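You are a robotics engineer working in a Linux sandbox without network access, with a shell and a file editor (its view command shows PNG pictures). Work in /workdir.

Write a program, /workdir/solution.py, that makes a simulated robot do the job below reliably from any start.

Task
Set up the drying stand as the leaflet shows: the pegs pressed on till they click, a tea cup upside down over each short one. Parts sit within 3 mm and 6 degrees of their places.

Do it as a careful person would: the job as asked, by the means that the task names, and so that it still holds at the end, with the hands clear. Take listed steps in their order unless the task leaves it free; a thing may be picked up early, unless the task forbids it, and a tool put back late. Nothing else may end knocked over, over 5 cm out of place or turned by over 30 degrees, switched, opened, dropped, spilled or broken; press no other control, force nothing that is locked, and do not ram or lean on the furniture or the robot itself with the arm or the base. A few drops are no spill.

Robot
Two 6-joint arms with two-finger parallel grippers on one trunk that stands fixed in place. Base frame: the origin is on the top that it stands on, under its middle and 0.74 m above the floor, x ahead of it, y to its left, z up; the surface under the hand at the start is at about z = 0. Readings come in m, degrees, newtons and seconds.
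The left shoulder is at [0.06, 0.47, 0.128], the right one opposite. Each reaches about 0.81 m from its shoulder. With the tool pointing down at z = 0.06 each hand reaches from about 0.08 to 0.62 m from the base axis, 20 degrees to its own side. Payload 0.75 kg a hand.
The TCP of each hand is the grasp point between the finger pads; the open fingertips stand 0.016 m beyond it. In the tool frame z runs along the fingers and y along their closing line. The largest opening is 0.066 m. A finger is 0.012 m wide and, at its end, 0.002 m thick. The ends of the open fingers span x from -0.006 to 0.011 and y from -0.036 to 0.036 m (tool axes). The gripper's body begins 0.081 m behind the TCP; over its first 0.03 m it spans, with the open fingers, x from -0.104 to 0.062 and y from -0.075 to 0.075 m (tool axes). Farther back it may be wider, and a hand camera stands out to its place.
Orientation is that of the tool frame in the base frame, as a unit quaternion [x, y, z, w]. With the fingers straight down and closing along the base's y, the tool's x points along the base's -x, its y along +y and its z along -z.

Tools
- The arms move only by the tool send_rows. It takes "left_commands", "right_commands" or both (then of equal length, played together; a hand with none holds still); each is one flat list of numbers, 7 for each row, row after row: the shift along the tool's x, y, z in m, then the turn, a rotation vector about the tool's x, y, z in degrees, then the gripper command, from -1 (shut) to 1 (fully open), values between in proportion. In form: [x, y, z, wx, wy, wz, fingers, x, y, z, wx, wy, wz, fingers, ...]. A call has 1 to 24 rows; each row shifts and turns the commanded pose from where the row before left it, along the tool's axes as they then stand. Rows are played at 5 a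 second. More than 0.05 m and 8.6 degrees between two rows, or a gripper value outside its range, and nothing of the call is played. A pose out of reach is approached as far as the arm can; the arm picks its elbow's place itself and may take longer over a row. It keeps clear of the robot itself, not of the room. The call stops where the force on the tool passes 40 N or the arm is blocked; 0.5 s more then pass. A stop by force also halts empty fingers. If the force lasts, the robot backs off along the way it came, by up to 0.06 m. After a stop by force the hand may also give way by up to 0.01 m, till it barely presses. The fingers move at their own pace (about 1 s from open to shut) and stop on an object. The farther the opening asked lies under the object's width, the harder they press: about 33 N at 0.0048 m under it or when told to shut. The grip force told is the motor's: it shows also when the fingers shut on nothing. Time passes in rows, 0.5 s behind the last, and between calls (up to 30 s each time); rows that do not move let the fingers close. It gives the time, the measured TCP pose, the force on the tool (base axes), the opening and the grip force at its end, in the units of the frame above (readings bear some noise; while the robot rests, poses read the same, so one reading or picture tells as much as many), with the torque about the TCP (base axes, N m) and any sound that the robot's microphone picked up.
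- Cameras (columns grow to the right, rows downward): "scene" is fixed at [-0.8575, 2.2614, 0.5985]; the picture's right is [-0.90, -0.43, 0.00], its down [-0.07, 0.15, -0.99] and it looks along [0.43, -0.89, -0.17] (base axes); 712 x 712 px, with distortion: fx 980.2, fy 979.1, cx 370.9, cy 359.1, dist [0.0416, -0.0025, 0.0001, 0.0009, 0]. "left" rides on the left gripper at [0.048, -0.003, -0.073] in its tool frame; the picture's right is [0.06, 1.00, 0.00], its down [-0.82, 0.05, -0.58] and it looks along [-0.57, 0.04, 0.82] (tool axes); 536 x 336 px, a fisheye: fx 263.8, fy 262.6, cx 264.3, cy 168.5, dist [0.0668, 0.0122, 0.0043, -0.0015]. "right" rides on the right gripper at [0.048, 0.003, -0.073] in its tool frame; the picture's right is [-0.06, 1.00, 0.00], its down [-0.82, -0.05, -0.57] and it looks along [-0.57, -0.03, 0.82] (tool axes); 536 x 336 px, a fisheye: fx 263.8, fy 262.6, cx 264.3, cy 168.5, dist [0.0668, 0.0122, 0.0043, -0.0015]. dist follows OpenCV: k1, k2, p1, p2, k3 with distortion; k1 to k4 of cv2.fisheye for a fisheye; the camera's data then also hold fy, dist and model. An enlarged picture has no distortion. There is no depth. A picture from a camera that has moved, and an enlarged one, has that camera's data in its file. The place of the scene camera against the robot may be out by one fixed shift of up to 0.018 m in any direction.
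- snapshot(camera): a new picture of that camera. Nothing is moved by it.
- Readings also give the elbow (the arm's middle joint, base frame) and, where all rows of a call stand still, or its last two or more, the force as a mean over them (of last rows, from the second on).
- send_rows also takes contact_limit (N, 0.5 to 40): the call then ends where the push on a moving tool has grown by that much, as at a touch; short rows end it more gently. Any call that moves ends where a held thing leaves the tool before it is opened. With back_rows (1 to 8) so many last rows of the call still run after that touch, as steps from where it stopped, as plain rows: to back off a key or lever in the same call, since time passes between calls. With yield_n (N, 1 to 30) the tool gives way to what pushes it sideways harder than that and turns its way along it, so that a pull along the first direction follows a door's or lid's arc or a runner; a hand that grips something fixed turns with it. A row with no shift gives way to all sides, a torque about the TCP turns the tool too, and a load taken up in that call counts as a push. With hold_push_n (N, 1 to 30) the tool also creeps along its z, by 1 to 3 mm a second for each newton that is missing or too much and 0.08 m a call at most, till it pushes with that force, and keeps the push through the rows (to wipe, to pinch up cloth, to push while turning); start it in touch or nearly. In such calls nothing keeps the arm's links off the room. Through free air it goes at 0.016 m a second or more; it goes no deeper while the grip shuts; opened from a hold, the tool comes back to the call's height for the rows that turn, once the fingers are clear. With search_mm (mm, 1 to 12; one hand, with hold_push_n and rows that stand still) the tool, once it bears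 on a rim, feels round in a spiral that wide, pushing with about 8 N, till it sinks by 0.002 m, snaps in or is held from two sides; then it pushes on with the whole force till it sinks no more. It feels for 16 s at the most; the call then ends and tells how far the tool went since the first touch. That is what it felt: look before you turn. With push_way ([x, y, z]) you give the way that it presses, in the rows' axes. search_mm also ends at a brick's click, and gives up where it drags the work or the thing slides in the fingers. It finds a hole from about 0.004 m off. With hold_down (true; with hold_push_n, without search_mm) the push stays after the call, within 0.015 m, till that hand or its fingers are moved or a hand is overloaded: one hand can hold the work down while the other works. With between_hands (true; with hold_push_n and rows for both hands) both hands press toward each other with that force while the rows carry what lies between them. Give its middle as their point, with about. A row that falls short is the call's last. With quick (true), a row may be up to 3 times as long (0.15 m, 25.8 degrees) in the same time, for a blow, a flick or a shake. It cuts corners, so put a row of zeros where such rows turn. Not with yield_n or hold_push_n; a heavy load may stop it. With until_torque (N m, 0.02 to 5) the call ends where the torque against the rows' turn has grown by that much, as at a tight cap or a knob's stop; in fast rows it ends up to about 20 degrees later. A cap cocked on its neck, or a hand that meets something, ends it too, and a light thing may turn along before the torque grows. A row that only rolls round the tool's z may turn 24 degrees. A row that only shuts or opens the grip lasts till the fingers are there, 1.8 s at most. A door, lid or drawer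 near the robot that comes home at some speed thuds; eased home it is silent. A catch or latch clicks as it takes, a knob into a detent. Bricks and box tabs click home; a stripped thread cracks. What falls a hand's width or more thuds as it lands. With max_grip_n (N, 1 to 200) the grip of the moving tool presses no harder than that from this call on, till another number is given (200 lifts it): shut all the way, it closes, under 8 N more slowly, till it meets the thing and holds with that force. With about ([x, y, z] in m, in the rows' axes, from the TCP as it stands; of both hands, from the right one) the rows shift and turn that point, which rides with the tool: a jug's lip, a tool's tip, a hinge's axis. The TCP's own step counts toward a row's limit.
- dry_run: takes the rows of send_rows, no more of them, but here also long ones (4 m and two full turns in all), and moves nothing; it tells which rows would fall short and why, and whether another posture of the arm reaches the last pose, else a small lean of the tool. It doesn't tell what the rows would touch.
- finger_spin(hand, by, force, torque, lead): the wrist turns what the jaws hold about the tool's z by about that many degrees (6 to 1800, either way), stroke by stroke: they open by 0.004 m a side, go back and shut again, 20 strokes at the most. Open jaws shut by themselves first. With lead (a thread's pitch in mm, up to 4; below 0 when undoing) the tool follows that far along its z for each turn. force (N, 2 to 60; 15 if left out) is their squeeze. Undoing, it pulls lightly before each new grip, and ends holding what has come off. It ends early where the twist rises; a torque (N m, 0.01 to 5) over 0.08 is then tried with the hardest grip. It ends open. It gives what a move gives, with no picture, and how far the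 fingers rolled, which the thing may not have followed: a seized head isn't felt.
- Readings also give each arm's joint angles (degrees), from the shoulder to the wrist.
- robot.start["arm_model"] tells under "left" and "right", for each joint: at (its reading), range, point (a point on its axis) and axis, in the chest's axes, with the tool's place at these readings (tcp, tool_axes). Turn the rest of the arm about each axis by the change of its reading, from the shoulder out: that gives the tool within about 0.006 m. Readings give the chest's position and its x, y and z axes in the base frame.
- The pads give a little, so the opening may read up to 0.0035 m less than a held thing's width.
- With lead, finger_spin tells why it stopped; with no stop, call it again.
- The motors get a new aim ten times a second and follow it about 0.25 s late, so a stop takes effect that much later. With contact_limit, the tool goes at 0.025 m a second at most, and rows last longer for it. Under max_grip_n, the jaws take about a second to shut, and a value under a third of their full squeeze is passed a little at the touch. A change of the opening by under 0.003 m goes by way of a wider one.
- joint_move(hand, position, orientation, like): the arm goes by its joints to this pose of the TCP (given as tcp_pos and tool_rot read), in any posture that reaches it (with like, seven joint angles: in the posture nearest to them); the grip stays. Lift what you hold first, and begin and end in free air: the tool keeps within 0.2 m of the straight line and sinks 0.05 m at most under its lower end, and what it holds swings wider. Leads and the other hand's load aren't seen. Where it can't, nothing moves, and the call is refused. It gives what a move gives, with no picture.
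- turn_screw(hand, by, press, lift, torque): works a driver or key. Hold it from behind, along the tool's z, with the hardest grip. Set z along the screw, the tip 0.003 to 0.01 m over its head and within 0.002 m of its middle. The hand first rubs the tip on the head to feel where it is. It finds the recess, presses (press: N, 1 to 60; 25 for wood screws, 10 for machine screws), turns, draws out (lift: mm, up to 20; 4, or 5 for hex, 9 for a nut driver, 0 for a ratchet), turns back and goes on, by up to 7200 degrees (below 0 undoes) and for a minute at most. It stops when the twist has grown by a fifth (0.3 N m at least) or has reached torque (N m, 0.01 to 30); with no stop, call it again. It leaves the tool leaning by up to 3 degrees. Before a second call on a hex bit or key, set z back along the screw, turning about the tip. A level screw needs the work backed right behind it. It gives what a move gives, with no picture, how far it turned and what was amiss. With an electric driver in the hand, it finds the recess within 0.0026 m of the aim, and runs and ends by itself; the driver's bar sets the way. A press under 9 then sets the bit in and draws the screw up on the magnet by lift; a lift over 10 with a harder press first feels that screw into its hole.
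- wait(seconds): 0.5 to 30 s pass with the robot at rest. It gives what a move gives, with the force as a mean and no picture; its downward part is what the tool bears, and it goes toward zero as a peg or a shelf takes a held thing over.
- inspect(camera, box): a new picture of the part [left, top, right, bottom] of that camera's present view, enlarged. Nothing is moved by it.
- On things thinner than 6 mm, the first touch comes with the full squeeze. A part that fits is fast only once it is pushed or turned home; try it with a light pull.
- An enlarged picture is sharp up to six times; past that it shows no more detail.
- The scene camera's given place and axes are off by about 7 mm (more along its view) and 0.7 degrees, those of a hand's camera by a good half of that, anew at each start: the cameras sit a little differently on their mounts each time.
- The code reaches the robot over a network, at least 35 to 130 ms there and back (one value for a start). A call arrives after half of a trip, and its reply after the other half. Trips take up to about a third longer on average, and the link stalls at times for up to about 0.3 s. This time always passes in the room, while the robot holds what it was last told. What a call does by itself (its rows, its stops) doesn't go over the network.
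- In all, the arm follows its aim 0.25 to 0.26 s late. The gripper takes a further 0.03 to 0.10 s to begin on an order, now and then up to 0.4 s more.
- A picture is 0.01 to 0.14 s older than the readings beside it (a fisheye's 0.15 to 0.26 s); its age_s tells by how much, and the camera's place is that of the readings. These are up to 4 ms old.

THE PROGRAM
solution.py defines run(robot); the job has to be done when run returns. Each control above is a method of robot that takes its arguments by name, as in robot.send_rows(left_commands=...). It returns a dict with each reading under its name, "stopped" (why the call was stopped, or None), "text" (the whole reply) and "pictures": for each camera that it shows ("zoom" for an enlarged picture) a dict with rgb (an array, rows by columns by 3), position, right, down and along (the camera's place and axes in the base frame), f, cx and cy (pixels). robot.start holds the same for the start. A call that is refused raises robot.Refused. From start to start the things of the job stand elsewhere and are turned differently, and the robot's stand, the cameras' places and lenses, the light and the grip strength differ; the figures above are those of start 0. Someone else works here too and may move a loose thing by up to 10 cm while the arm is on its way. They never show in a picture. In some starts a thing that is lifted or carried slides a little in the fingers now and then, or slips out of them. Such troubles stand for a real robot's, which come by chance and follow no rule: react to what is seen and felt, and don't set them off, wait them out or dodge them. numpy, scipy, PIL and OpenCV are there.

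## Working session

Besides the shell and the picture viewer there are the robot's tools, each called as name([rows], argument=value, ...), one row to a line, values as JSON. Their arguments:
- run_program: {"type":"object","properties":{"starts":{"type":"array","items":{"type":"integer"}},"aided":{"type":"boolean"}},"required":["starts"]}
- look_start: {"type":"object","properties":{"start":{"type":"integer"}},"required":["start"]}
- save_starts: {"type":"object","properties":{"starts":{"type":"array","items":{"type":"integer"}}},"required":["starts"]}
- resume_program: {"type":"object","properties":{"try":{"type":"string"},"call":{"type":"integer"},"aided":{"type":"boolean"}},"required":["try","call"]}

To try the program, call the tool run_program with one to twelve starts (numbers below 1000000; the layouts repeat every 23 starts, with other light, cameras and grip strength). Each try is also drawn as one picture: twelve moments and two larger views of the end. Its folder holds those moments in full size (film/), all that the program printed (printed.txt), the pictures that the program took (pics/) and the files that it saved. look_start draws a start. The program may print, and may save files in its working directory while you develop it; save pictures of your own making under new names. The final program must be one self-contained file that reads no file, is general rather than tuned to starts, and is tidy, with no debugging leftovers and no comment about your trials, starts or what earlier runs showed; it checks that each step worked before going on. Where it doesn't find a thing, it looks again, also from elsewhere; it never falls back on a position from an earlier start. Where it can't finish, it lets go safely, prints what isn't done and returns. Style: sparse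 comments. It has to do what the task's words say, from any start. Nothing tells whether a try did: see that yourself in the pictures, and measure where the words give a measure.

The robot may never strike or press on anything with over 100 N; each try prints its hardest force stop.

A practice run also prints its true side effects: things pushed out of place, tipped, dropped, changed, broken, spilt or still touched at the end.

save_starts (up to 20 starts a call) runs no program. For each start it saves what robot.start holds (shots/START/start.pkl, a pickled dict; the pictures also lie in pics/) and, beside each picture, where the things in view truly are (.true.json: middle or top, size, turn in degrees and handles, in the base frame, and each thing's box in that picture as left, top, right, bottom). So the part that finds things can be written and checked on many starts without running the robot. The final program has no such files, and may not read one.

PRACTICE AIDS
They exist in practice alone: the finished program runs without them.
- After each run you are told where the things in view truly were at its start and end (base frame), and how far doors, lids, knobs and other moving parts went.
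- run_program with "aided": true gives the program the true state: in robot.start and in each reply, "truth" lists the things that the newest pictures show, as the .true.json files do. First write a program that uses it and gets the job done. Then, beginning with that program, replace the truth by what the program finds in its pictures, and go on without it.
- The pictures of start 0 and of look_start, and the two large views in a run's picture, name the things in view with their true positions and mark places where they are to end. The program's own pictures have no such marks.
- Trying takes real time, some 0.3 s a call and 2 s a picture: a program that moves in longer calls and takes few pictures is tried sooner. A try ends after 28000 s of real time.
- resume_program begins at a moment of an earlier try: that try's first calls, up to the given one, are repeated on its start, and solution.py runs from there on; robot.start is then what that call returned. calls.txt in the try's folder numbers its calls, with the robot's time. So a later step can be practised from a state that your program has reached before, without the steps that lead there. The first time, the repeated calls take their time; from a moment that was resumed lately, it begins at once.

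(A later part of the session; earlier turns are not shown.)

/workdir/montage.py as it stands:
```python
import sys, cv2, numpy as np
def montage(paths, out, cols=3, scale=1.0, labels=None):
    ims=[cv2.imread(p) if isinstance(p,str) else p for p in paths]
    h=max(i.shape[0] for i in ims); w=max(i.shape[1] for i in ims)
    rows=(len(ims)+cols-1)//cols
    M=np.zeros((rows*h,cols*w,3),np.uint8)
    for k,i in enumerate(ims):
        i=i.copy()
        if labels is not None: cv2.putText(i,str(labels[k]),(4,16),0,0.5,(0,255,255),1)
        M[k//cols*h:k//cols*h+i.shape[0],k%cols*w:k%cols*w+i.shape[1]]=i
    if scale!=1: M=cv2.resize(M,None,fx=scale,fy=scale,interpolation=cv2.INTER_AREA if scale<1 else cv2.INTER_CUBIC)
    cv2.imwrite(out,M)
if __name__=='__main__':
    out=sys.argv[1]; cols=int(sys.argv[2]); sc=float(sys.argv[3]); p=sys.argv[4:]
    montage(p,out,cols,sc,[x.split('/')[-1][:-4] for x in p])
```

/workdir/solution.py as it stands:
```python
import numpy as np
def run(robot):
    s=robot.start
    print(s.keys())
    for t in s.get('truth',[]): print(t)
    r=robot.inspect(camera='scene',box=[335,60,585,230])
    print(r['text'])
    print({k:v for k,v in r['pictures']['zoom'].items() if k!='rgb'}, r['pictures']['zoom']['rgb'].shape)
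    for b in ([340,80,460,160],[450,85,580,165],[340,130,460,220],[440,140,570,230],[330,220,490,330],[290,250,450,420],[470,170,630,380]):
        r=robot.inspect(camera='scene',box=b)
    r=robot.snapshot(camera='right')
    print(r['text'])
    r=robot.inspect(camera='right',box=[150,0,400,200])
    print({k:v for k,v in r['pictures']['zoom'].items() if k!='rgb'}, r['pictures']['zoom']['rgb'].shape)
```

View /workdir/tmp/a.png

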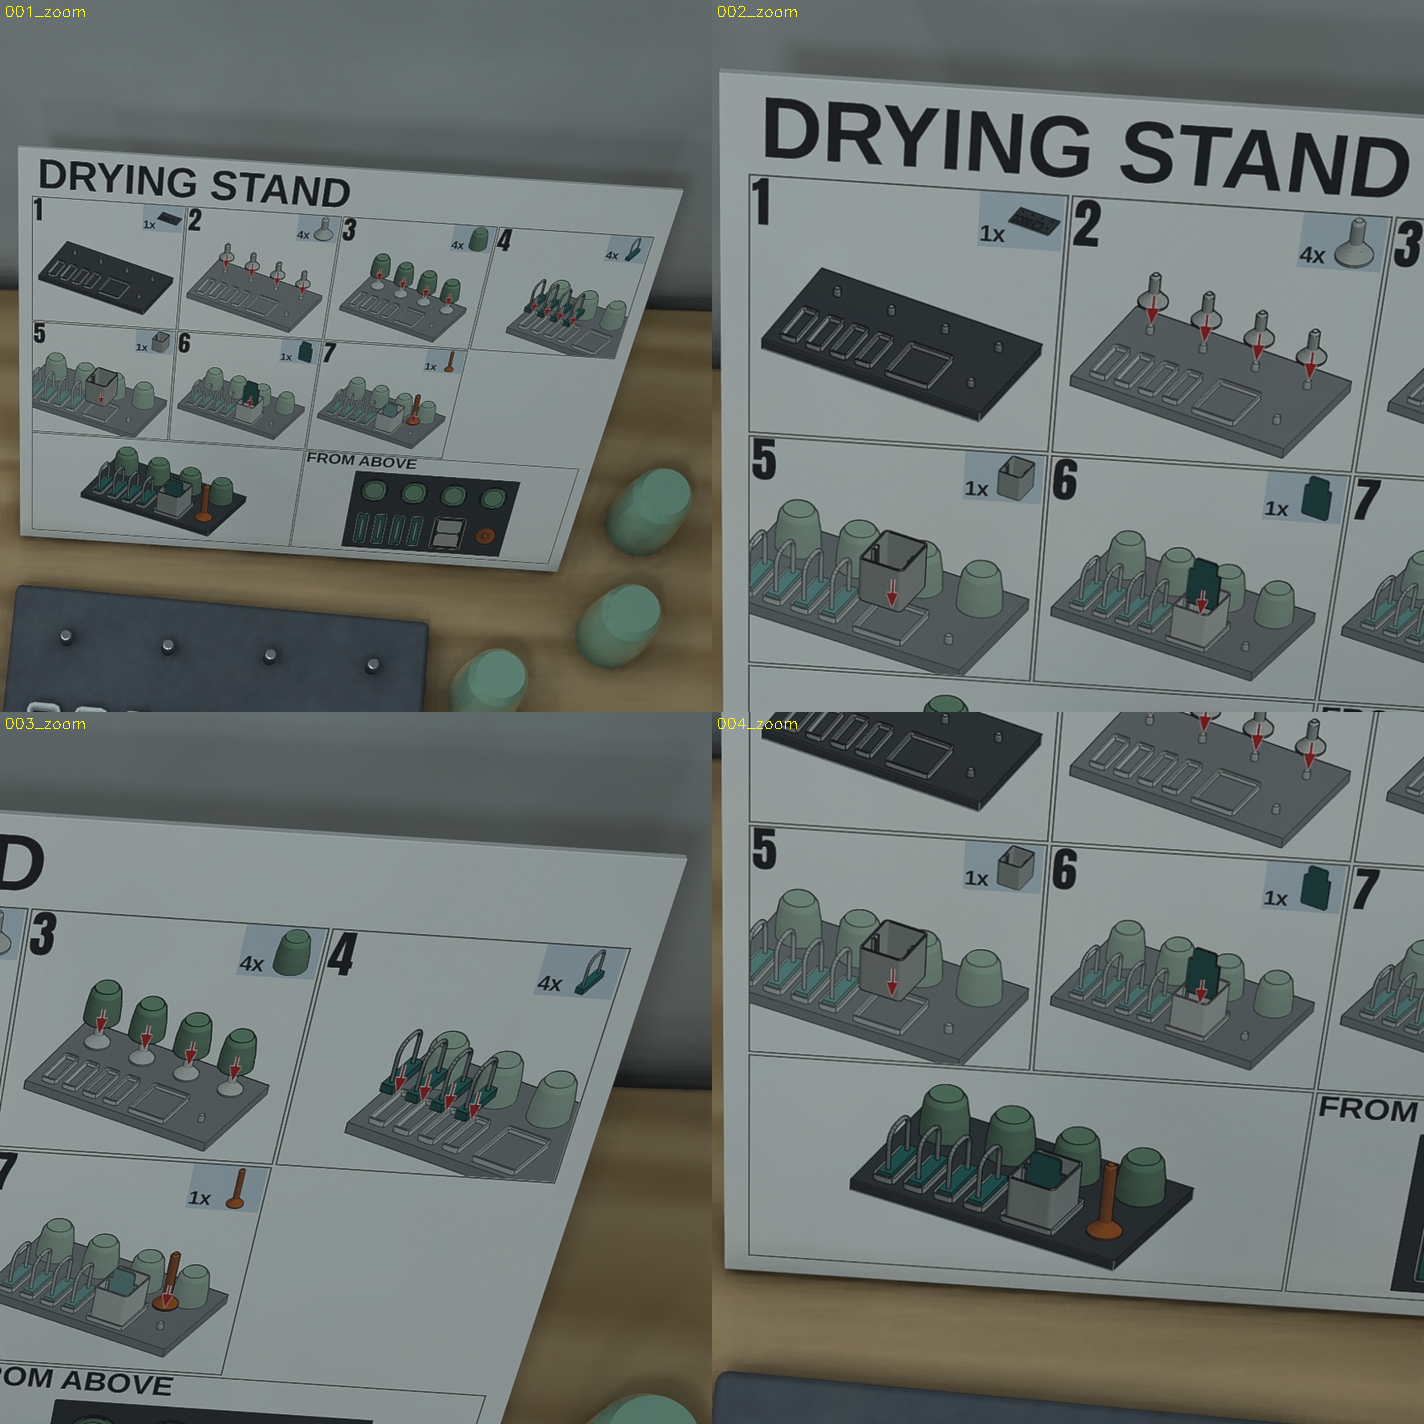

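View /workdir/tmp/b.png

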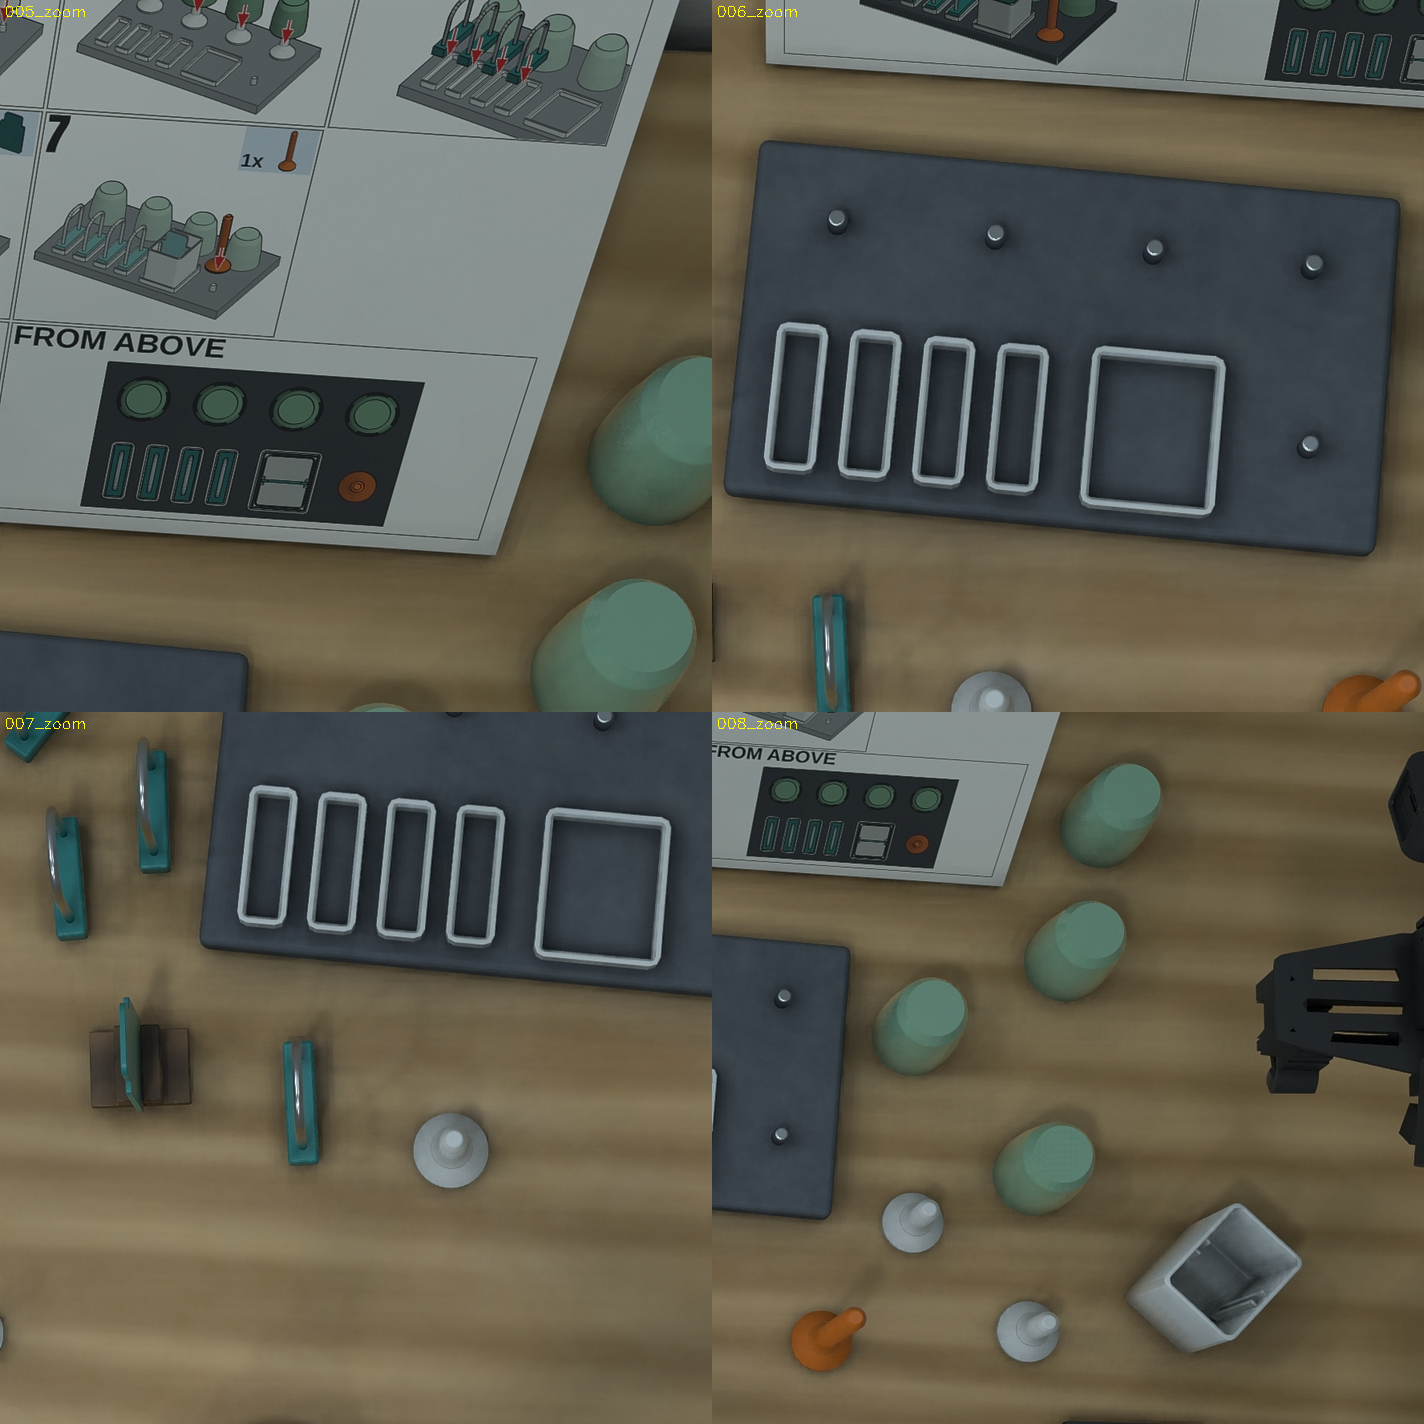

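```bash
cd /workdir; python3 - <<'E'
import sys; sys.path.insert(0,'/workdir')
from montage import montage
montage([f'shots/{i}/pics/000_scene.png' for i in range(12,23)],'tmp/m_scene.png',4,0.6,list(range(12,23)))
import pickle, json, numpy as np
for i in range(23):
    s=pickle.load(open(f'shots/{i}/start.pkl','rb'))
    p=s['pictures']['scene']
    print(i,s['left_tcp_pos'],s['right_tcp_pos'],p['position'],p['f'],s['chest position'], s['arm_model']['left']['point'][1], s['arm_model']['right']['point'][1])
for i in (7,9,12):
    print(i)
    for t in json.load(open(f'shots/{i}/pics/000_scene.true.json'))['things']: print('  ',t['name'],t['centre'],t['size'],t['yaw'])
E
```

```text
0 [0.2903, -0.0041, 0.2147] [0.3549, -0.4005, 0.3203] [-0.8575  2.2614  0.5985] 980.2 [-0.0001, 0.0, 0.1279] [0.06, 0.47, 0.0] [0.06, -0.47, 0.0]
1 [0.397, 0.4706, 0.2958] [0.2848, -0.4018, 0.2996] [-0.2984  0.7033  0.3458] 541.8 [0.0001, 0.0001, 0.1281] [0.06, 0.47, 0.0] [0.06, -0.47, 0.0]
2 [0.2902, -0.0082, 0.2145] [0.3689, -0.389, 0.2731] [-0.3931  0.5306  0.3327] 626.0 [0.0001, -0.0, 0.128] [0.06, 0.47, 0.0] [0.06, -0.47, 0.0]
3 [0.3458, 0.0758, 0.215] [0.2737, -0.2251, 0.311] [-0.4509  0.5998  0.515 ] 577.8 [-0.0, -0.0, 0.128] [0.06, 0.47, 0.0] [0.06, -0.47, 0.0]
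4 [0.3953, 0.4708, 0.2042] [0.3162, -0.4366, 0.3127] [-0.5123  0.9839  0.6683] 808.4 [-0.0001, -0.0001, 0.1279] [0.06, 0.47, 0.0] [0.06, -0.47, 0.0]
5 [0.3964, 0.4697, 0.2378] [0.3309, -0.4968, 0.2425] [-1.1553  2.375   0.9659] 980.2 [0.0001, 0.0, 0.1281] [0.06, 0.47, 0.0] [0.06, -0.47, 0.0]
6 [0.2902, 0.0072, 0.2143] [0.2716, -0.2268, 0.3092] [0.1722 0.7676 0.3685] 931.5 [0.0001, 0.0, 0.1281] [0.06, 0.47, 0.0] [0.06, -0.47, 0.0]
7 [0.396, 0.4696, 0.2049] [0.2624, -0.4068, 0.3348] [-0.5378  0.9514  0.6057] 767.2 [0.0001, -0.0002, 0.128] [0.06, 0.47, 0.0] [0.06, -0.47, 0.0]
8 [0.2902, -0.0075, 0.2144] [0.3027, -0.3438, 0.3282] [-0.3716  1.3999  0.6038] 980.2 [0.0001, 0.0, 0.128] [0.06, 0.47, 0.0] [0.06, -0.47, 0.0]
9 [0.29, -0.0005, 0.2155] [0.3319, -0.4311, 0.2538] [-0.5934  1.316   0.739 ] 980.2 [0.0001, -0.0001, 0.1279] [0.06, 0.47, 0.0] [0.06, -0.47, 0.0]
10 [0.3965, 0.4695, 0.2655] [0.3198, -0.4877, 0.2701] [ 0.0439 -0.0441  1.1929] 553.3 [-0.0001, 0.0, 0.1279] [0.06, 0.47, 0.0] [0.06, -0.47, 0.0]
11 [0.3966, 0.4696, 0.2624] [0.3488, -0.3848, 0.267] [-0.0072  0.0776  1.1276] 516.4 [0.0001, 0.0, 0.1281] [0.06, 0.47, 0.0] [0.06, -0.47, 0.0]
12 [0.2902, 0.0177, 0.2154] [0.4228, -0.4003, 0.2639] [-0.3148  1.3786  0.6219] 980.2 [-0.0002, 0.0002, 0.1281] [0.06, 0.47, 0.0] [0.06, -0.47, 0.0]
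13 [0.3963, 0.4708, 0.2816] [0.3551, -0.4151, 0.286] [-0.0274  0.5212  0.9744] 959.7 [0.0001, -0.0, 0.128] [0.06, 0.47, 0.0] [0.06, -0.47, 0.0]
14 [0.2904, -0.001, 0.2139] [0.3366, -0.4933, 0.3232] [-0.5574  0.7271  0.5496] 916.9 [0.0003, 0.0, 0.128] [0.06, 0.47, 0.0] [0.06, -0.47, 0.0]
15 [0.2904, -0.004, 0.2153] [0.2862, -0.2083, 0.2963] [-0.0882 -0.2217  1.4065] 877.1 [0.0001, 0.0001, 0.1279] [0.06, 0.47, 0.0] [0.06, -0.47, 0.0]
16 [0.3965, 0.4701, 0.2358] [0.2689, -0.4136, 0.2404] [-0.6507  1.9617  0.6926] 980.2 [-0.0001, -0.0001, 0.1279] [0.06, 0.47, 0.0] [0.06, -0.47, 0.0]
17 [0.2898, 0.0015, 0.2146] [0.3144, -0.3482, 0.3408] [0.1388 0.8006 0.3503] 579.7 [-0.0001, -0.0, 0.1281] [0.06, 0.47, 0.0] [0.06, -0.47, 0.0]
18 [0.3958, 0.4699, 0.2043] [0.3955, -0.47, 0.2042] [0.0071 0.0558 1.1963] 602.2 [0.0, -0.0001, 0.1278] [0.06, 0.47, 0.0] [0.06, -0.47, 0.0]
19 [0.2894, 0.0158, 0.2162] [0.379, -0.3382, 0.2752] [0.0011 0.8183 0.4824] 609.9 [-0.0, -0.0, 0.128] [0.06, 0.47, 0.0] [0.06, -0.47, 0.0]
20 [0.3968, 0.4703, 0.2582] [0.3486, -0.4101, 0.2622] [-0.403   1.0965  0.464 ] 827.5 [0.0, -0.0001, 0.128] [0.06, 0.47, 0.0] [0.06, -0.47, 0.0]
21 [0.2904, -0.0042, 0.2146] [0.2899, -0.3868, 0.2839] [-0.3887  0.4448  0.4042] 699.5 [0.0, 0.0, 0.128] [0.06, 0.47, 0.0] [0.06, -0.47, 0.0]
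22 [0.3957, 0.4704, 0.2042] [0.3471, -0.3744, 0.3215] [-0.4026  0.6498  0.4481] 492.1 [-0.0001, -0.0001, 0.1282] [0.06, 0.47, 0.0] [0.06, -0.47, 0.0]
7
   stone slab [0.4, -0.179, 0.016] [0.32, 0.18, 0.032] -88.0
   small tea cup [0.339, -0.389, 0.03] [0.054, 0.053, 0.06] 76.0
   saucer hoop [0.345, 0.144, 0.038] [0.016, 0.064, 0.075] -125.0
   small tea cup [0.326, -0.494, 0.03] [0.054, 0.053, 0.06] 76.0
   saucer hoop [0.347, 0.075, 0.038] [0.016, 0.064, 0.075] -86.0
   small tea cup [0.448, -0.415, 0.03] [0.054, 0.053, 0.06] 82.0
   saucer hoop [0.555, 0.14, 0.038] [0.016, 0.064, 0.075] -65.0
   small tea cup [0.463, -0.509, 0.03] [0.054, 0.053, 0.06] 107.0
   saucer hoop [0.451, 0.059, 0.038] [0.016, 0.064, 0.075] -103.0
   spoon holder [0.214, -0.484, 0.035] [0.056, 0.07, 0.07] -95.0
   teal divider [0.256, 0.031, 0.05] [0.003, 0.049, 0.088] -61.0
   short peg [0.276, 0.181, 0.024] [0.039, 0.039, 0.048] 6.0
   short peg [0.207, -0.37, 0.024] [0.039, 0.039, 0.048] 160.0
   short peg [0.239, -0.267, 0.024] [0.039, 0.039, 0.048] -120.0
   short peg [0.25, -0.132, 0.024] [0.039, 0.039, 0.048] 26.0
   tall flask peg [0.126, 0.023, 0.055] [0.039, 0.039, 0.11] -5.0
9
   stone slab [0.372, -0.108, 0.016] [0.32, 0.18, 0.032] -89.0
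   small tea cup [0.347, -0.32, 0.03] [0.054, 0.053, 0.06] 91.0
   saucer hoop [0.265, 0.182, 0.038] [0.016, 0.064, 0.075] -54.0
   small tea cup [0.337, -0.413, 0.03] [0.054, 0.053, 0.06] 81.0
   saucer hoop [0.331, 0.083, 0.038] [0.016, 0.064, 0.075] -99.0
   small tea cup [0.549, -0.303, 0.03] [0.054, 0.053, 0.06] 126.0
   saucer hoop [0.439, 0.266, 0.038] [0.016, 0.064, 0.075] -94.0
   small tea cup [0.462, -0.351, 0.03] [0.054, 0.053, 0.06] 108.0
   saucer hoop [0.449, 0.212, 0.038] [0.016, 0.064, 0.075] -91.0
   spoon holder [0.523, -0.517, 0.035] [0.056, 0.07, 0.07] -115.0
   teal divider [0.189, 0.07, 0.05] [0.003, 0.049, 0.088] -124.0
   short peg [0.433, 0.143, 0.024] [0.039, 0.039, 0.048] -103.0
   short peg [0.054, -0.124, 0.024] [0.039, 0.039, 0.048] -159.0
   short peg [0.155, -0.261, 0.024] [0.039, 0.039, 0.048] -63.0
   short peg [0.173, -0.344, 0.024] [0.039, 0.039, 0.048] -147.0
   tall flask peg [0.23, -0.507, 0.055] [0.039, 0.039, 0.11] -110.0
12
   stone slab [0.363, -0.082, 0.016] [0.32, 0.18, 0.032] -91.0
   small tea cup [0.31, -0.322, 0.03] [0.054, 0.053, 0.06] 104.0
   saucer hoop [0.26, 0.212, 0.038] [0.016, 0.064, 0.075] -123.0
   small tea cup [0.303, -0.423, 0.03] [0.054, 0.053, 0.06] 70.0
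   saucer hoop [0.354, 0.219, 0.038] [0.016, 0.064, 0.075] -111.0
   small tea cup [0.425, -0.301, 0.03] [0.054, 0.053, 0.06] 99.0
   saucer hoop [0.584, 0.212, 0.038] [0.016, 0.064, 0.075] -128.0
   small tea cup [0.391, -0.429, 0.03] [0.054, 0.053, 0.06] 70.0
   saucer hoop [0.495, 0.174, 0.038] [0.016, 0.064, 0.075] -90.0
   spoon holder [0.17, -0.294, 0.035] [0.056, 0.07, 0.07] 107.0
   teal divider [0.179, 0.125, 0.05] [0.003, 0.049, 0.088] -56.0
   short peg [0.283, 0.299, 0.024] [0.039, 0.039, 0.048] 112.0
   short peg [0.446, 0.12, 0.024] [0.039, 0.039, 0.048] -13.0
   short peg [0.109, -0.045, 0.024] [0.039, 0.039, 0.048] 157.0
   short peg [0.184, -0.001, 0.024] [0.039, 0.039, 0.048] 155.0
   tall flask peg [0.117, -0.161, 0.055] [0.039, 0.039, 0.11] 165.0
```

View /workdir/tmp/m_scene.png

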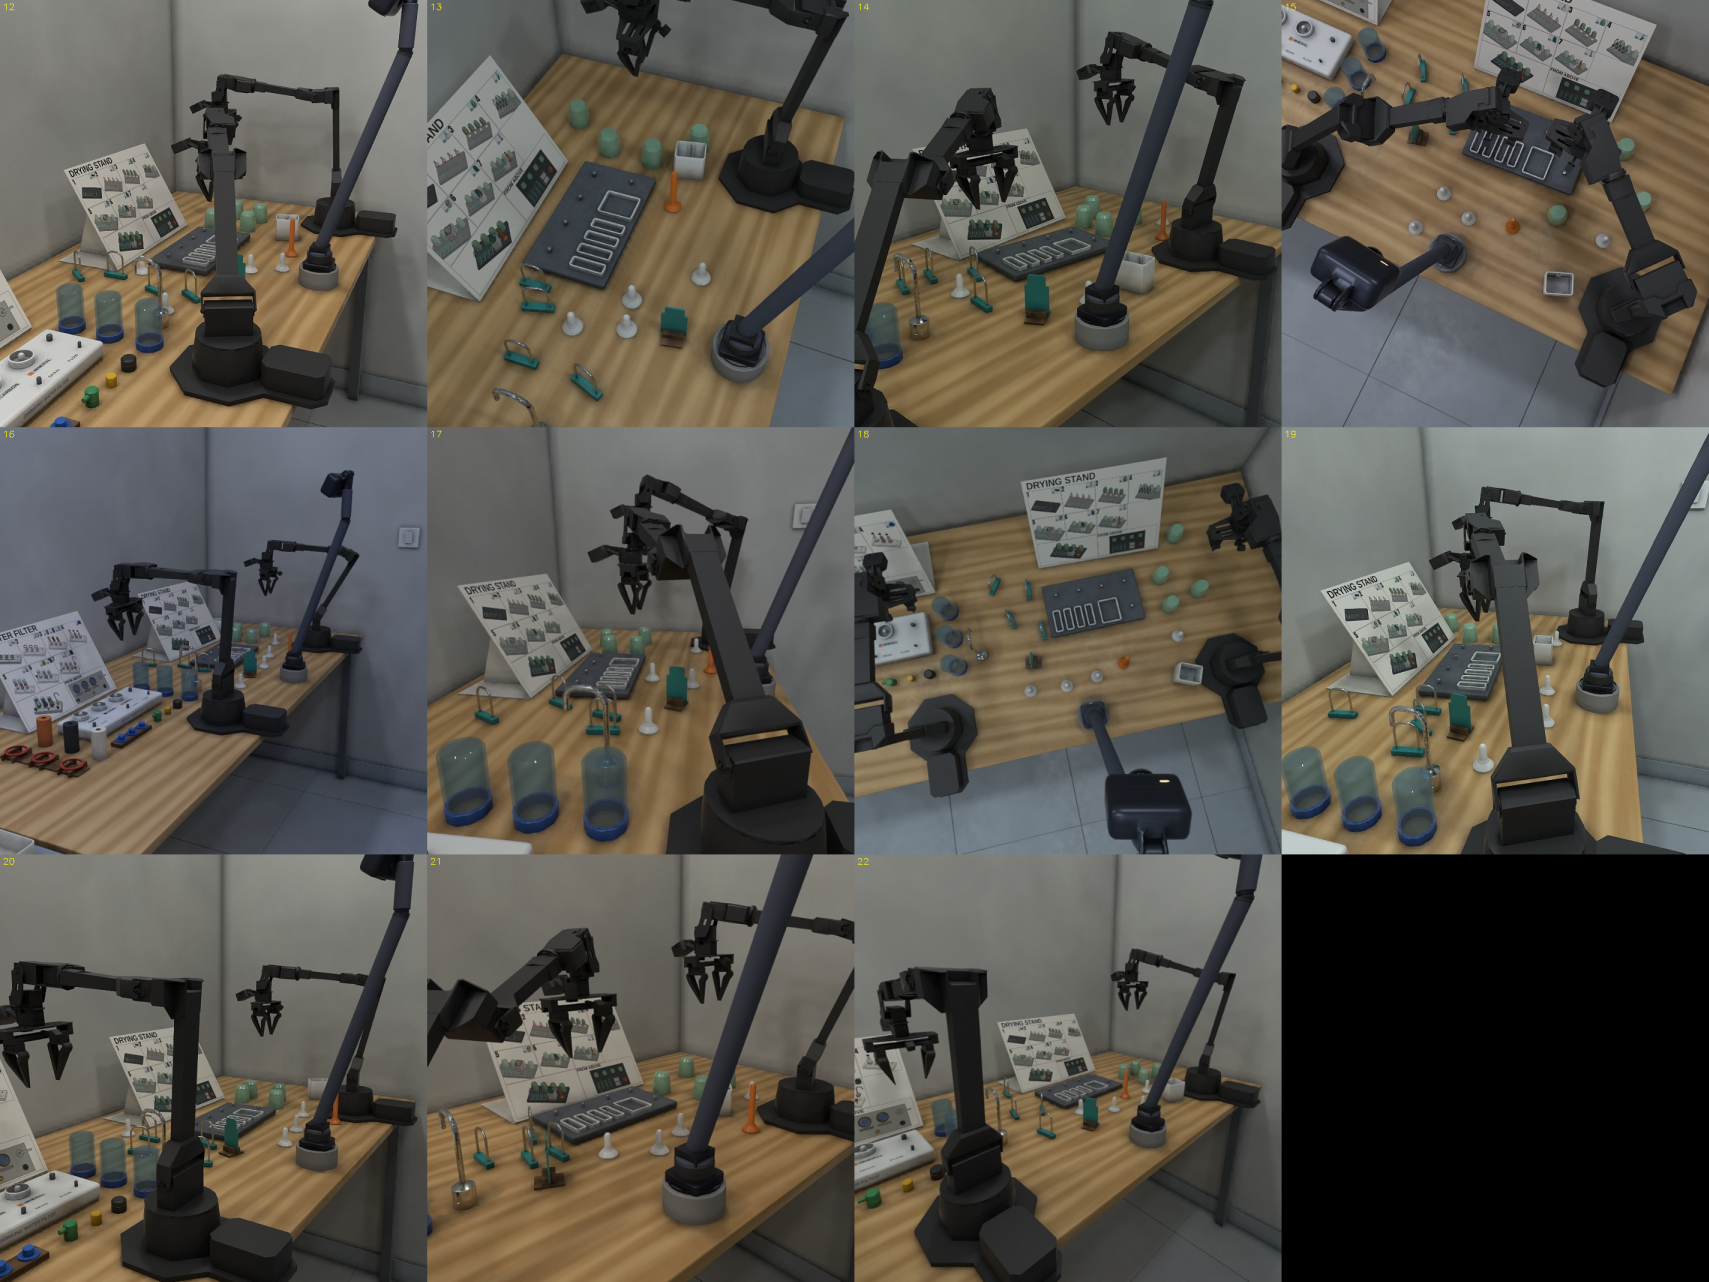

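View /workdir/runs/003_start10/film.png

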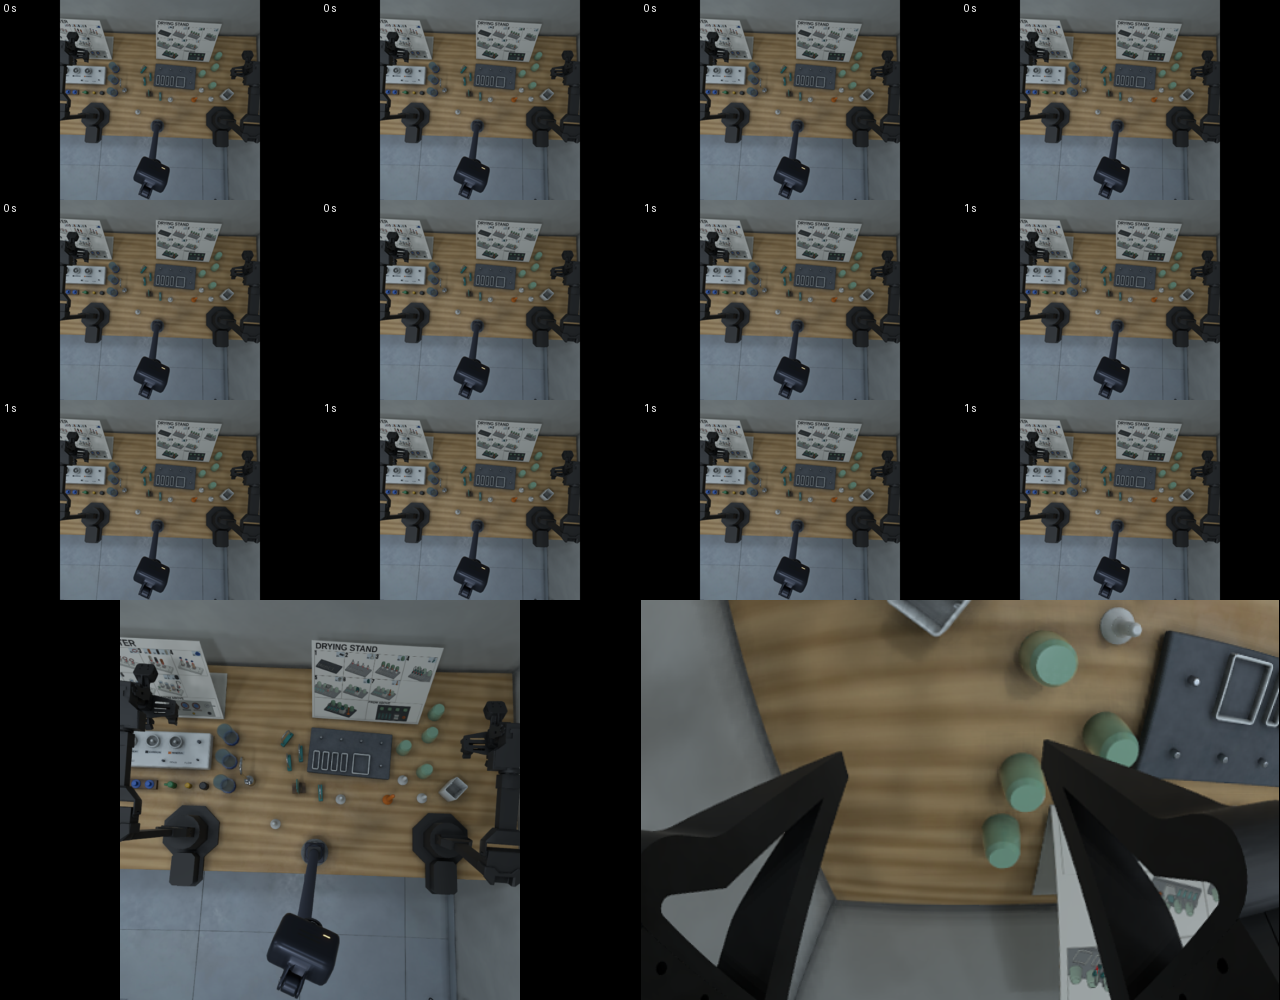

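```bash
cd /workdir; mkdir -p dev; cat > dev/base.py <<'E'
import numpy as np, pickle, os, time
from scipy.spatial.transform import Rotation as Rot
DOWN=np.diag([-1.,1.,-1.])
SH={'left':np.array([0.06,0.47,0.128]),'right':np.array([0.06,-0.47,0.128])}
def rz(d): return Rot.from_euler('z',d,degrees=True).as_matrix()
def ry(d): return Rot.from_euler('y',d,degrees=True).as_matrix()
def rx(d): return Rot.from_euler('x',d,degrees=True).as_matrix()
def tool(yaw=0,lean=0,roll=0): return rz(yaw)@ry(-lean)@rx(roll)@DOWN
class Dev:
    def __init__(s,robot):
        s.r=robot; s.last=robot.start; s.log=[]; s.cmd={}; s.g={}
        for h in SH:
            s.cmd[h]=s.pose(h); s.g[h]=1.0
        s.rec('start',robot.start)
    def pose(s,h): return np.array(s.last[h+'_tcp_pos']),Rot.from_quat(s.last[h+'_tool_rot']).as_matrix()
    def rec(s,tag,r,**kw):
        d={k:v for k,v in r.items() if k!='pictures'}
        d['pics']={c:{k:v for k,v in p.items()} for c,p in r.get('pictures',{}).items()} if tag.startswith('pic') else {}
        d['tag']=tag; d['cmd']={h:(p.copy(),R.copy()) for h,(p,R) in s.cmd.items()}; d.update(kw)
        d['state']={k:v for k,v in s.last.items() if k not in('pictures','text','truth')}
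        s.log.append(d)
    def go(s,h,p=None,R=None,g=None,step=0.03,astep=8.0,hold=0,tag='go',**kw):
        p0,R0=s.cmd[h]; p=p0 if p is None else np.array(p,float); R=R0 if R is None else R
        if g is not None: s.g[h]=g
        rv=Rot.from_matrix(R0.T@R).as_rotvec(degrees=True)
        n=int(max(1,np.ceil(np.linalg.norm(p-p0)/step-1e-9),np.ceil(np.linalg.norm(rv)/astep-1e-9)))
        rows=[]; Rc=R0
        for i in range(n):
            rows.append([*(Rc.T@(p-p0)/n),*(rv/n),s.g[h]]); Rc=Rc@Rot.from_rotvec(rv/n,degrees=True).as_matrix()
        rows+=[[0]*6+[s.g[h]]]*hold
        s.cmd[h]=(p,R)
        for i in range(0,len(rows),24):
            r=s.r.send_rows(**{h+'_commands':[float(x) for row in rows[i:i+24] for x in row]},**kw)
            s.last=r; s.rec(tag,r,hand=h)
            if r['stopped']: print('STOP',r['stopped']); break
        return r
    def err(s,h):
        p,R=s.pose(h); pc,Rc=s.cmd[h]
        return 'dp %s dr %s F %s'%(np.round((p-pc)*1e3,1),np.round(Rot.from_matrix(R@Rc.T).as_rotvec(degrees=True),1),s.last[h+'_contact_force'])
    def pic(s,c,box=None,tag=''):
        r=s.r.snapshot(camera=c) if box is None else s.r.inspect(camera=c,box=box)
        s.rec('pic'+tag,r,cam=c); return r
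    def save(s,name='log.pkl'): pickle.dump(s.log,open(name,'wb'))
E
cat > dev/e1.py <<'E'
def run(robot):
    print(os.getcwd(), os.listdir('.'), os.path.exists('/workdir/dev/base.py'))
    d=Dev(robot); t=time.time()
    h='right'
    r=d.go(h,[0.33,-0.3,0.25]); print(r['text']); print(r.keys(), r['pictures'].keys()); print(d.err(h), time.time()-t)
    for i in range(3):
        d.go(h); print('still',d.err(h))
    r=d.pic(h); print(r.keys())
    d.go(h,[0.27,-0.13,0.16]); print(d.err(h)); d.pic(h)
    for ax in range(3):
        for sgn in (1,-1):
            for i in range(6):
                p=d.cmd[h][0].copy(); p[ax]+=sgn*0.002
                d.go(h,p); print(ax,sgn,np.round(d.pose(h)[0]*1e3,1),d.err(h))
    print(time.time()-t)
    d.pic(h)
    for b in ([180,0,360,180],[100,40,190,130],[300,40,390,130]): d.pic(h,b)
    print(time.time()-t)
    d.go(h,g=-1); print(d.last['text']); d.pic(h); d.pic(h,[210,40,320,150])
    d.go(h,g=1); d.pic(h)
    d.save()
E
cat dev/base.py dev/e1.py > solution.py
```

```text
(no output)
```

run_program(starts=[1], aided=true)

```text
start 1: the program ran to its end; ended at 38 s after 52 calls; force stops 0; side effects: none; picture: runs/005_start1/film.png
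truly, at the start (base frame, m): stone slab middle [0.387, -0.123, 0.016], turned -89.0 degrees; small tea cup middle [0.332, -0.367, 0.03], turned 104.0 degrees; saucer hoop middle [0.406, 0.25, 0.038], turned -92.0 degrees; small tea cup middle [0.277, -0.48, 0.03], turned 100.0 degrees; saucer hoop middle [0.331, 0.108, 0.038], turned -70.0 degrees; small tea cup middle [0.49, -0.359, 0.03], turned 73.0 degrees; saucer hoop middle [0.575, 0.157, 0.038], turned -110.0 degrees; small tea cup middle [0.446, -0.438, 0.03], turned 87.0 degrees; saucer hoop middle [0.43, 0.073, 0.038], turned -105.0 degrees; spoon holder middle [0.308, -0.579, 0.035], turned -42.0 degrees; teal divider middle [0.25, 0.166, 0.05], turned -54.0 degrees; short peg middle [0.178, 0.008, 0.024], turned -89.0 degrees; short peg middle [0.237, -0.203, 0.024], turned 98.0 degrees; short peg middle [0.12, -0.168, 0.024], turned 40.0 degrees; short peg middle [0.222, 0.078, 0.024], turned 51.0 degrees; tall flask peg middle [0.081, -0.325, 0.055], turned -109.0 degrees
truly, at the end (base frame, m): stone slab middle [0.387, -0.123, 0.016], turned -89.0 degrees; small tea cup middle [0.332, -0.367, 0.03], turned 104.0 degrees; saucer hoop middle [0.406, 0.25, 0.038], turned -92.0 degrees; small tea cup middle [0.277, -0.48, 0.03], turned 100.0 degrees; saucer hoop middle [0.331, 0.108, 0.038], turned -70.0 degrees; small tea cup middle [0.49, -0.359, 0.03], turned 73.0 degrees; saucer hoop middle [0.575, 0.157, 0.038], turned -110.0 degrees; small tea cup middle [0.446, -0.438, 0.03], turned 87.0 degrees; saucer hoop middle [0.43, 0.073, 0.038], turned -105.0 degrees; spoon holder middle [0.308, -0.579, 0.035], turned -42.0 degrees; teal divider middle [0.25, 0.166, 0.05], turned -54.0 degrees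; short peg middle [0.178, 0.008, 0.024], turned -89.0 degrees; short peg middle [0.237, -0.203, 0.024], turned 98.0 degrees; short peg middle [0.12, -0.168, 0.024], turned 40.0 degrees; short peg middle [0.222, 0.078, 0.024], turned 51.0 degrees; tall flask peg middle [0.081, -0.325, 0.055], turned -109.0 degrees
1 [ 271.7 -120.1  158. ] dp [ 1.7 -0.1 -2. ] dr [-0.5 -0.2  0.1] F [-2.2, -2.8, -0.8]
1 -1 [ 271.7 -120.2  157.9] dp [ 1.7  1.8 -2.1] dr [-0.5 -0.2  0.1] F [2.2, 3.8, 2.6]
1 -1 [ 270.9 -121.9  156. ] dp [ 0.9  2.1 -4. ] dr [-0.8  0.1  0.1] F [4.2, 9.2, 4.1]
1 -1 [ 270.8 -125.   152.5] dp [ 0.8  1.  -7.5] dr [-1.4  0.3  0. ] F [6.7, 12.3, 4.2]
1 -1 [ 270.6 -126.7  150.7] dp [ 0.6  1.3 -9.3] dr [-1.6  0.5  0. ] F [8.5, 15.3, 3.9]
1 -1 [ 270.6 -128.5  149.8] dp [  0.6   1.5 -10.2] dr [-1.6  0.6  0. ] F [8.5, 15.3, 4.4]
2 1 [ 270.8 -128.7  150.1] dp [  0.8   1.3 -11.9] dr [-1.6  0.5  0. ] F [3.1, 5.7, -4.2]
2 1 [ 270.1 -129.4  151.3] dp [  0.1   0.6 -12.7] dr [-1.7  0.6  0. ] F [2.4, 4.7, -4.4]
2 1 [ 270.2 -130.1  151.8] dp [  0.2  -0.1 -14.2] dr [-1.8  0.7  0. ] F [1.3, 2.9, -7.2]
2 1 [ 270.2 -130.8  153.4] dp [  0.2  -0.8 -14.6] dr [-1.9  0.8  0. ] F [-1.7, -0.7, -9.1]
2 1 [ 270.  -131.2  155. ] dp [  0.   -1.2 -15. ] dr [-2.1  0.7  0. ] F [-2.1, -1.7, -8.9]
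2 1 [ 270.2 -131.   157.2] dp [  0.2  -1.  -14.8] dr [-2.1  0.7  0. ] F [-1.1, -0.8, -8.8]
2 -1 [ 270.3 -130.9  157.6] dp [  0.3  -0.9 -12.4] dr [-2.1  0.7  0. ] F [1.0, 1.5, -5.2]
2 -1 [ 270.4 -130.6  157.9] dp [  0.4  -0.6 -10.1] dr [-1.9  0.8  0. ] F [1.8, 3.9, -1.2]
2 -1 [ 271.2 -129.3  158. ] dp [ 1.2  0.7 -8. ] dr [-1.5  0.5  0. ] F [5.0, 10.2, 2.7]
2 -1 [ 271.6 -128.8  158. ] dp [ 1.6  1.2 -6. ] dr [-1.4  0.3  0. ] F [5.1, 10.0, 3.6]
2 -1 [ 271.8 -128.6  156.9] dp [ 1.8  1.4 -5.1] dr [-1.1  0.2  0. ] F [6.6, 11.8, 4.2]
2 -1 [ 271.9 -128.8  155.3] dp [ 1.9  1.2 -4.7] dr [-1.1  0.2  0. ] F [7.0, 11.2, 4.5]
36.33972477912903
41.97112536430359
time_s: 35.5
left_tcp_pos: [0.3967, 0.4707, 0.2956]
left_tool_rot: [0.0, 1.0, 0.0, -0.006]
left_contact_force: [-0.8, -0.3, 0.4]
left_mean force: [-0.41, -0.06, -0.19]
left_wrist_torque: [0.04, -0.02, -0.02]
left_grip_width: 0.0662
left_gripper_force: 0.1
left_joint angles: [-0.1, -2.5, 0.0, 80.1, 0.0, 103.2, -0.2]
left_elbow: [0.1066, 0.4723, 0.4316]
right_tcp_pos: [0.2718, -0.129, 0.1548]
right_tool_rot: [-0.002, 1.0, -0.013, -0.005]
right_contact_force: [5.2, 9.7, 3.2]
right_mean force: [5.7, 10.06, 3.57]
right_wrist_torque: [-0.2, 0.05, 0.0]
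right_grip_width: 0.0003
right_gripper_force: 25.9
right_joint angles: [58.3, 10.4, 0.0, 90.8, -0.3, 80.4, 58.2]
right_elbow: [0.1193, -0.3766, 0.4132]
right joints allow a turn about the tool's z of: [110.0, -230.0]
chest position: [0.0001, 0.0001, 0.1281]
chest axes: [[1.0, 0.0, 0.0], [0.0, 1.0, 0.0], [0.0, 0.0, 1.0]]
```

```bash
cd /workdir; ls runs/005_start1 runs/005_start1/pics | grep -v json; head -50 runs/005_start1/printed.txt | cut -c1-330; python3 montage.py tmp/a.png 3 1 $(ls runs/005_start1/pics/*.png | grep -v 000_)
```

```text
runs/005_start1:
calls.txt
film
film.png
log.pkl
pics
printed.txt
solution.py

runs/005_start1/pics:
000_left.png
000_right.png
000_scene.png
005_right.png
008_right.png
050_right.png
051_zoom.png
052_zoom.png
053_zoom.png
055_right.png
056_zoom.png
059_right.png
/workdir/runs/005_start1 ['.link', 'solution.py', 'printed.txt', 'pics'] True
time_s: 1.6
left_tcp_pos: [0.397, 0.4706, 0.2958]
left_tool_rot: [0.0, 1.0, 0.0, -0.004]
left_contact_force: [-0.7, -1.5, -1.3]
left_wrist_torque: [0.02, -0.27, -0.04]
left_grip_width: 0.0662
left_gripper_force: 0.0
left_joint angles: [-0.1, -2.6, 0.0, 80.1, 0.0, 103.0, -0.2]
left_elbow: [0.1066, 0.4723, 0.4316]
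right_tcp_pos: [0.3276, -0.3037, 0.2494]
right_tool_rot: [-0.003, 1.0, -0.008, -0.006]
right_contact_force: [-10.0, -7.1, -7.0]
right_wrist_torque: [-0.17, 0.35, 0.04]
right_grip_width: 0.0662
right_gripper_force: 0.0
right_joint angles: [32.1, -7.6, 0.0, 94.6, -0.4, 94.1, 31.8]
right_elbow: [0.0745, -0.4623, 0.4333]
right joints allow a turn about the tool's z of: [140.0, -200.0]
chest position: [0.0001, 0.0001, 0.1281]
chest axes: [[1.0, 0.0, 0.0], [0.0, 1.0, 0.0], [0.0, 0.0, 1.0]]
dict_keys(['stopped', 'text', 'time_s', 'left_tcp_pos', 'left_tool_rot', 'left_contact_force', 'left_wrist_torque', 'left_grip_width', 'left_gripper_force', 'left_joint angles', 'left_elbow', 'right_tcp_pos', 'right_tool_rot', 'right_contact_force', 'right_wrist_torque', 'right_grip_width', 'right_gripper_force', 'right_joint an
dp [-2.4 -3.7 -0.6] dr [-0.6  0.3  0.1] F [-10.0, -7.1, -7.0] 1.6201329231262207
still dp [-1.6 -2.2 -1. ] dr [-0.6  0.2  0.1] F [-9.4, -6.9, -6.7]
still dp [-1.4 -2.1 -0.8] dr [-0.5  0.2  0.1] F [-8.4, -6.4, -6.0]
still dp [-1.3 -2.  -0.7] dr [-0.5  0.2  0.1] F [-7.7, -6.7, -5.1]
dict_keys(['stopped', 'text', 'taken', 'truth', 'pictures'])
dp [ 1.7 -3.9 -1.2] dr [-0.9  0.1  0. ] F [-8.3, -12.5, -3.8]
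0 1 [ 272.  -132.4  158. ] dp [ 0.  -2.4 -2. ] dr [-0.9 -0.   0. ] F [-6.3, -11.5, -2.0]
0 1 [ 273.  -132.2  158.3] dp [-1.  -2.2 -1.7] dr [-0.8 -0.   0. ] F [-7.3, -12.2, -4.5]
0 1 [ 275.4 -131.8  158.6] dp [-0.6 -1.8 -1.4] dr [-0.7 -0.1 -0.1] F [-7.7, -12.8, -4.5]
0 1 [ 277.4 -131.7  158.9] dp [-0.6 -1.7 -1.1] dr [-0.6 -0.1  0. ] F [-9.4, -12.3, -6.3]
0 1 [ 278.8 -131.6  158.1] dp [-1.2 -1.6 -1.9] dr [-0.7 -0.1  0. ] F [-7.9, -12.4, -5.0]
0 1 [ 280.7 -131.1  158.4] dp [-1.3 -1.1 -1.6] dr [-0.6 -0.1  0. ] F [-9.5, -12.7, -6.3]
0 -1 [ 280.9 -131.   158.6] dp [ 0.9 -1.  -1.4] dr [-0.6 -0.1  0. ] F [-7.7, -10.4, -5.4]
0 -1 [ 280.5 -130.7  158.6] dp [ 2.5 -0.7 -1.4] dr [-0.6 -0.1  0.1] F [-1.4, -3.3, -1.3]
0 -1 [ 279.  -130.1  158.5] dp [ 3.  -0.1 -1.5] dr [-0.6 -0.1  0.1] F [3.5, 4.8, 3.5]
0 -1 [ 277.5 -129.4  158.2] dp [ 3.5  0.6 -1.8] dr [-0.6 -0.1  0.1] F [4.5, 5.8, 4.5]
0 -1 [ 275.8 -129.6  156.9] dp [ 3.8  0.4 -3.1] dr [-0.8 -0.   0. ] F [6.1, 8.7, 5.6]
0 -1 [ 273.3 -129.7  155.3] dp [ 3.3  0.3 -4.7] dr [-1.   0.1  0. ] F [6.4, 9.7, 5.3]
1 1 [ 271.6 -129.   154.9] dp [ 1.6 -1.  -5.1] dr [-1.   0.1  0.1] F [2.3, 2.5, 1.4]
1 1 [ 271.  -128.4  155. ] dp [ 1.  -2.4 -5. ] dr [-1.   0.1  0.1] F [-3.6, -6.2, -3.5]
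1 1 [ 271.  -126.7  156.7] dp [ 1.  -2.7 -3.3] dr [-0.7 -0.1  0. ] F [-6.9, -12.9, -5.3]
1 1 [ 270.8 -124.3  158.1] dp [ 0.8 -2.3 -1.9] dr [-0.5 -0.2  0.1] F [-8.0, -13.8, -4.8]
1 1 [ 271.3 -122.1  158.5] dp [ 1.3 -2.1 -1.5] dr [-0.5 -0.2  0.1] F [-8.0, -14.0, -6.2]
1 1 [ 271.6 -120.3  158. ] dp [ 1.6 -2.3 -2. ] dr [-0.5 -0.2  0.1] F [-6.9, -13.0, -6.1]
1 -1 [ 271.7 -120.1  158. ] dp [ 1.7 -0.1 -2. ] dr [-0.5 -0.2  0.1] F [-2.2, -2.8, -0.8]
1 -1 [ 271.7 -120.2  157.9] dp [ 1.7  1.8 -2.1] dr [-0.5 -0.2  0.1] F [2.2, 3.8, 2.6]
1 -1 [ 270.9 -121.9  156. ] dp [ 0.9  2.1 -4. ] dr [-0.8  0.1  0.1] F [4.2, 9.2, 4.1]
1 -1 [ 270.8 -125.   152.5] dp [ 0.8  1.  -7.5] dr [-1.4  0.3  0. ] F [6.7, 12.3, 4.2]
```

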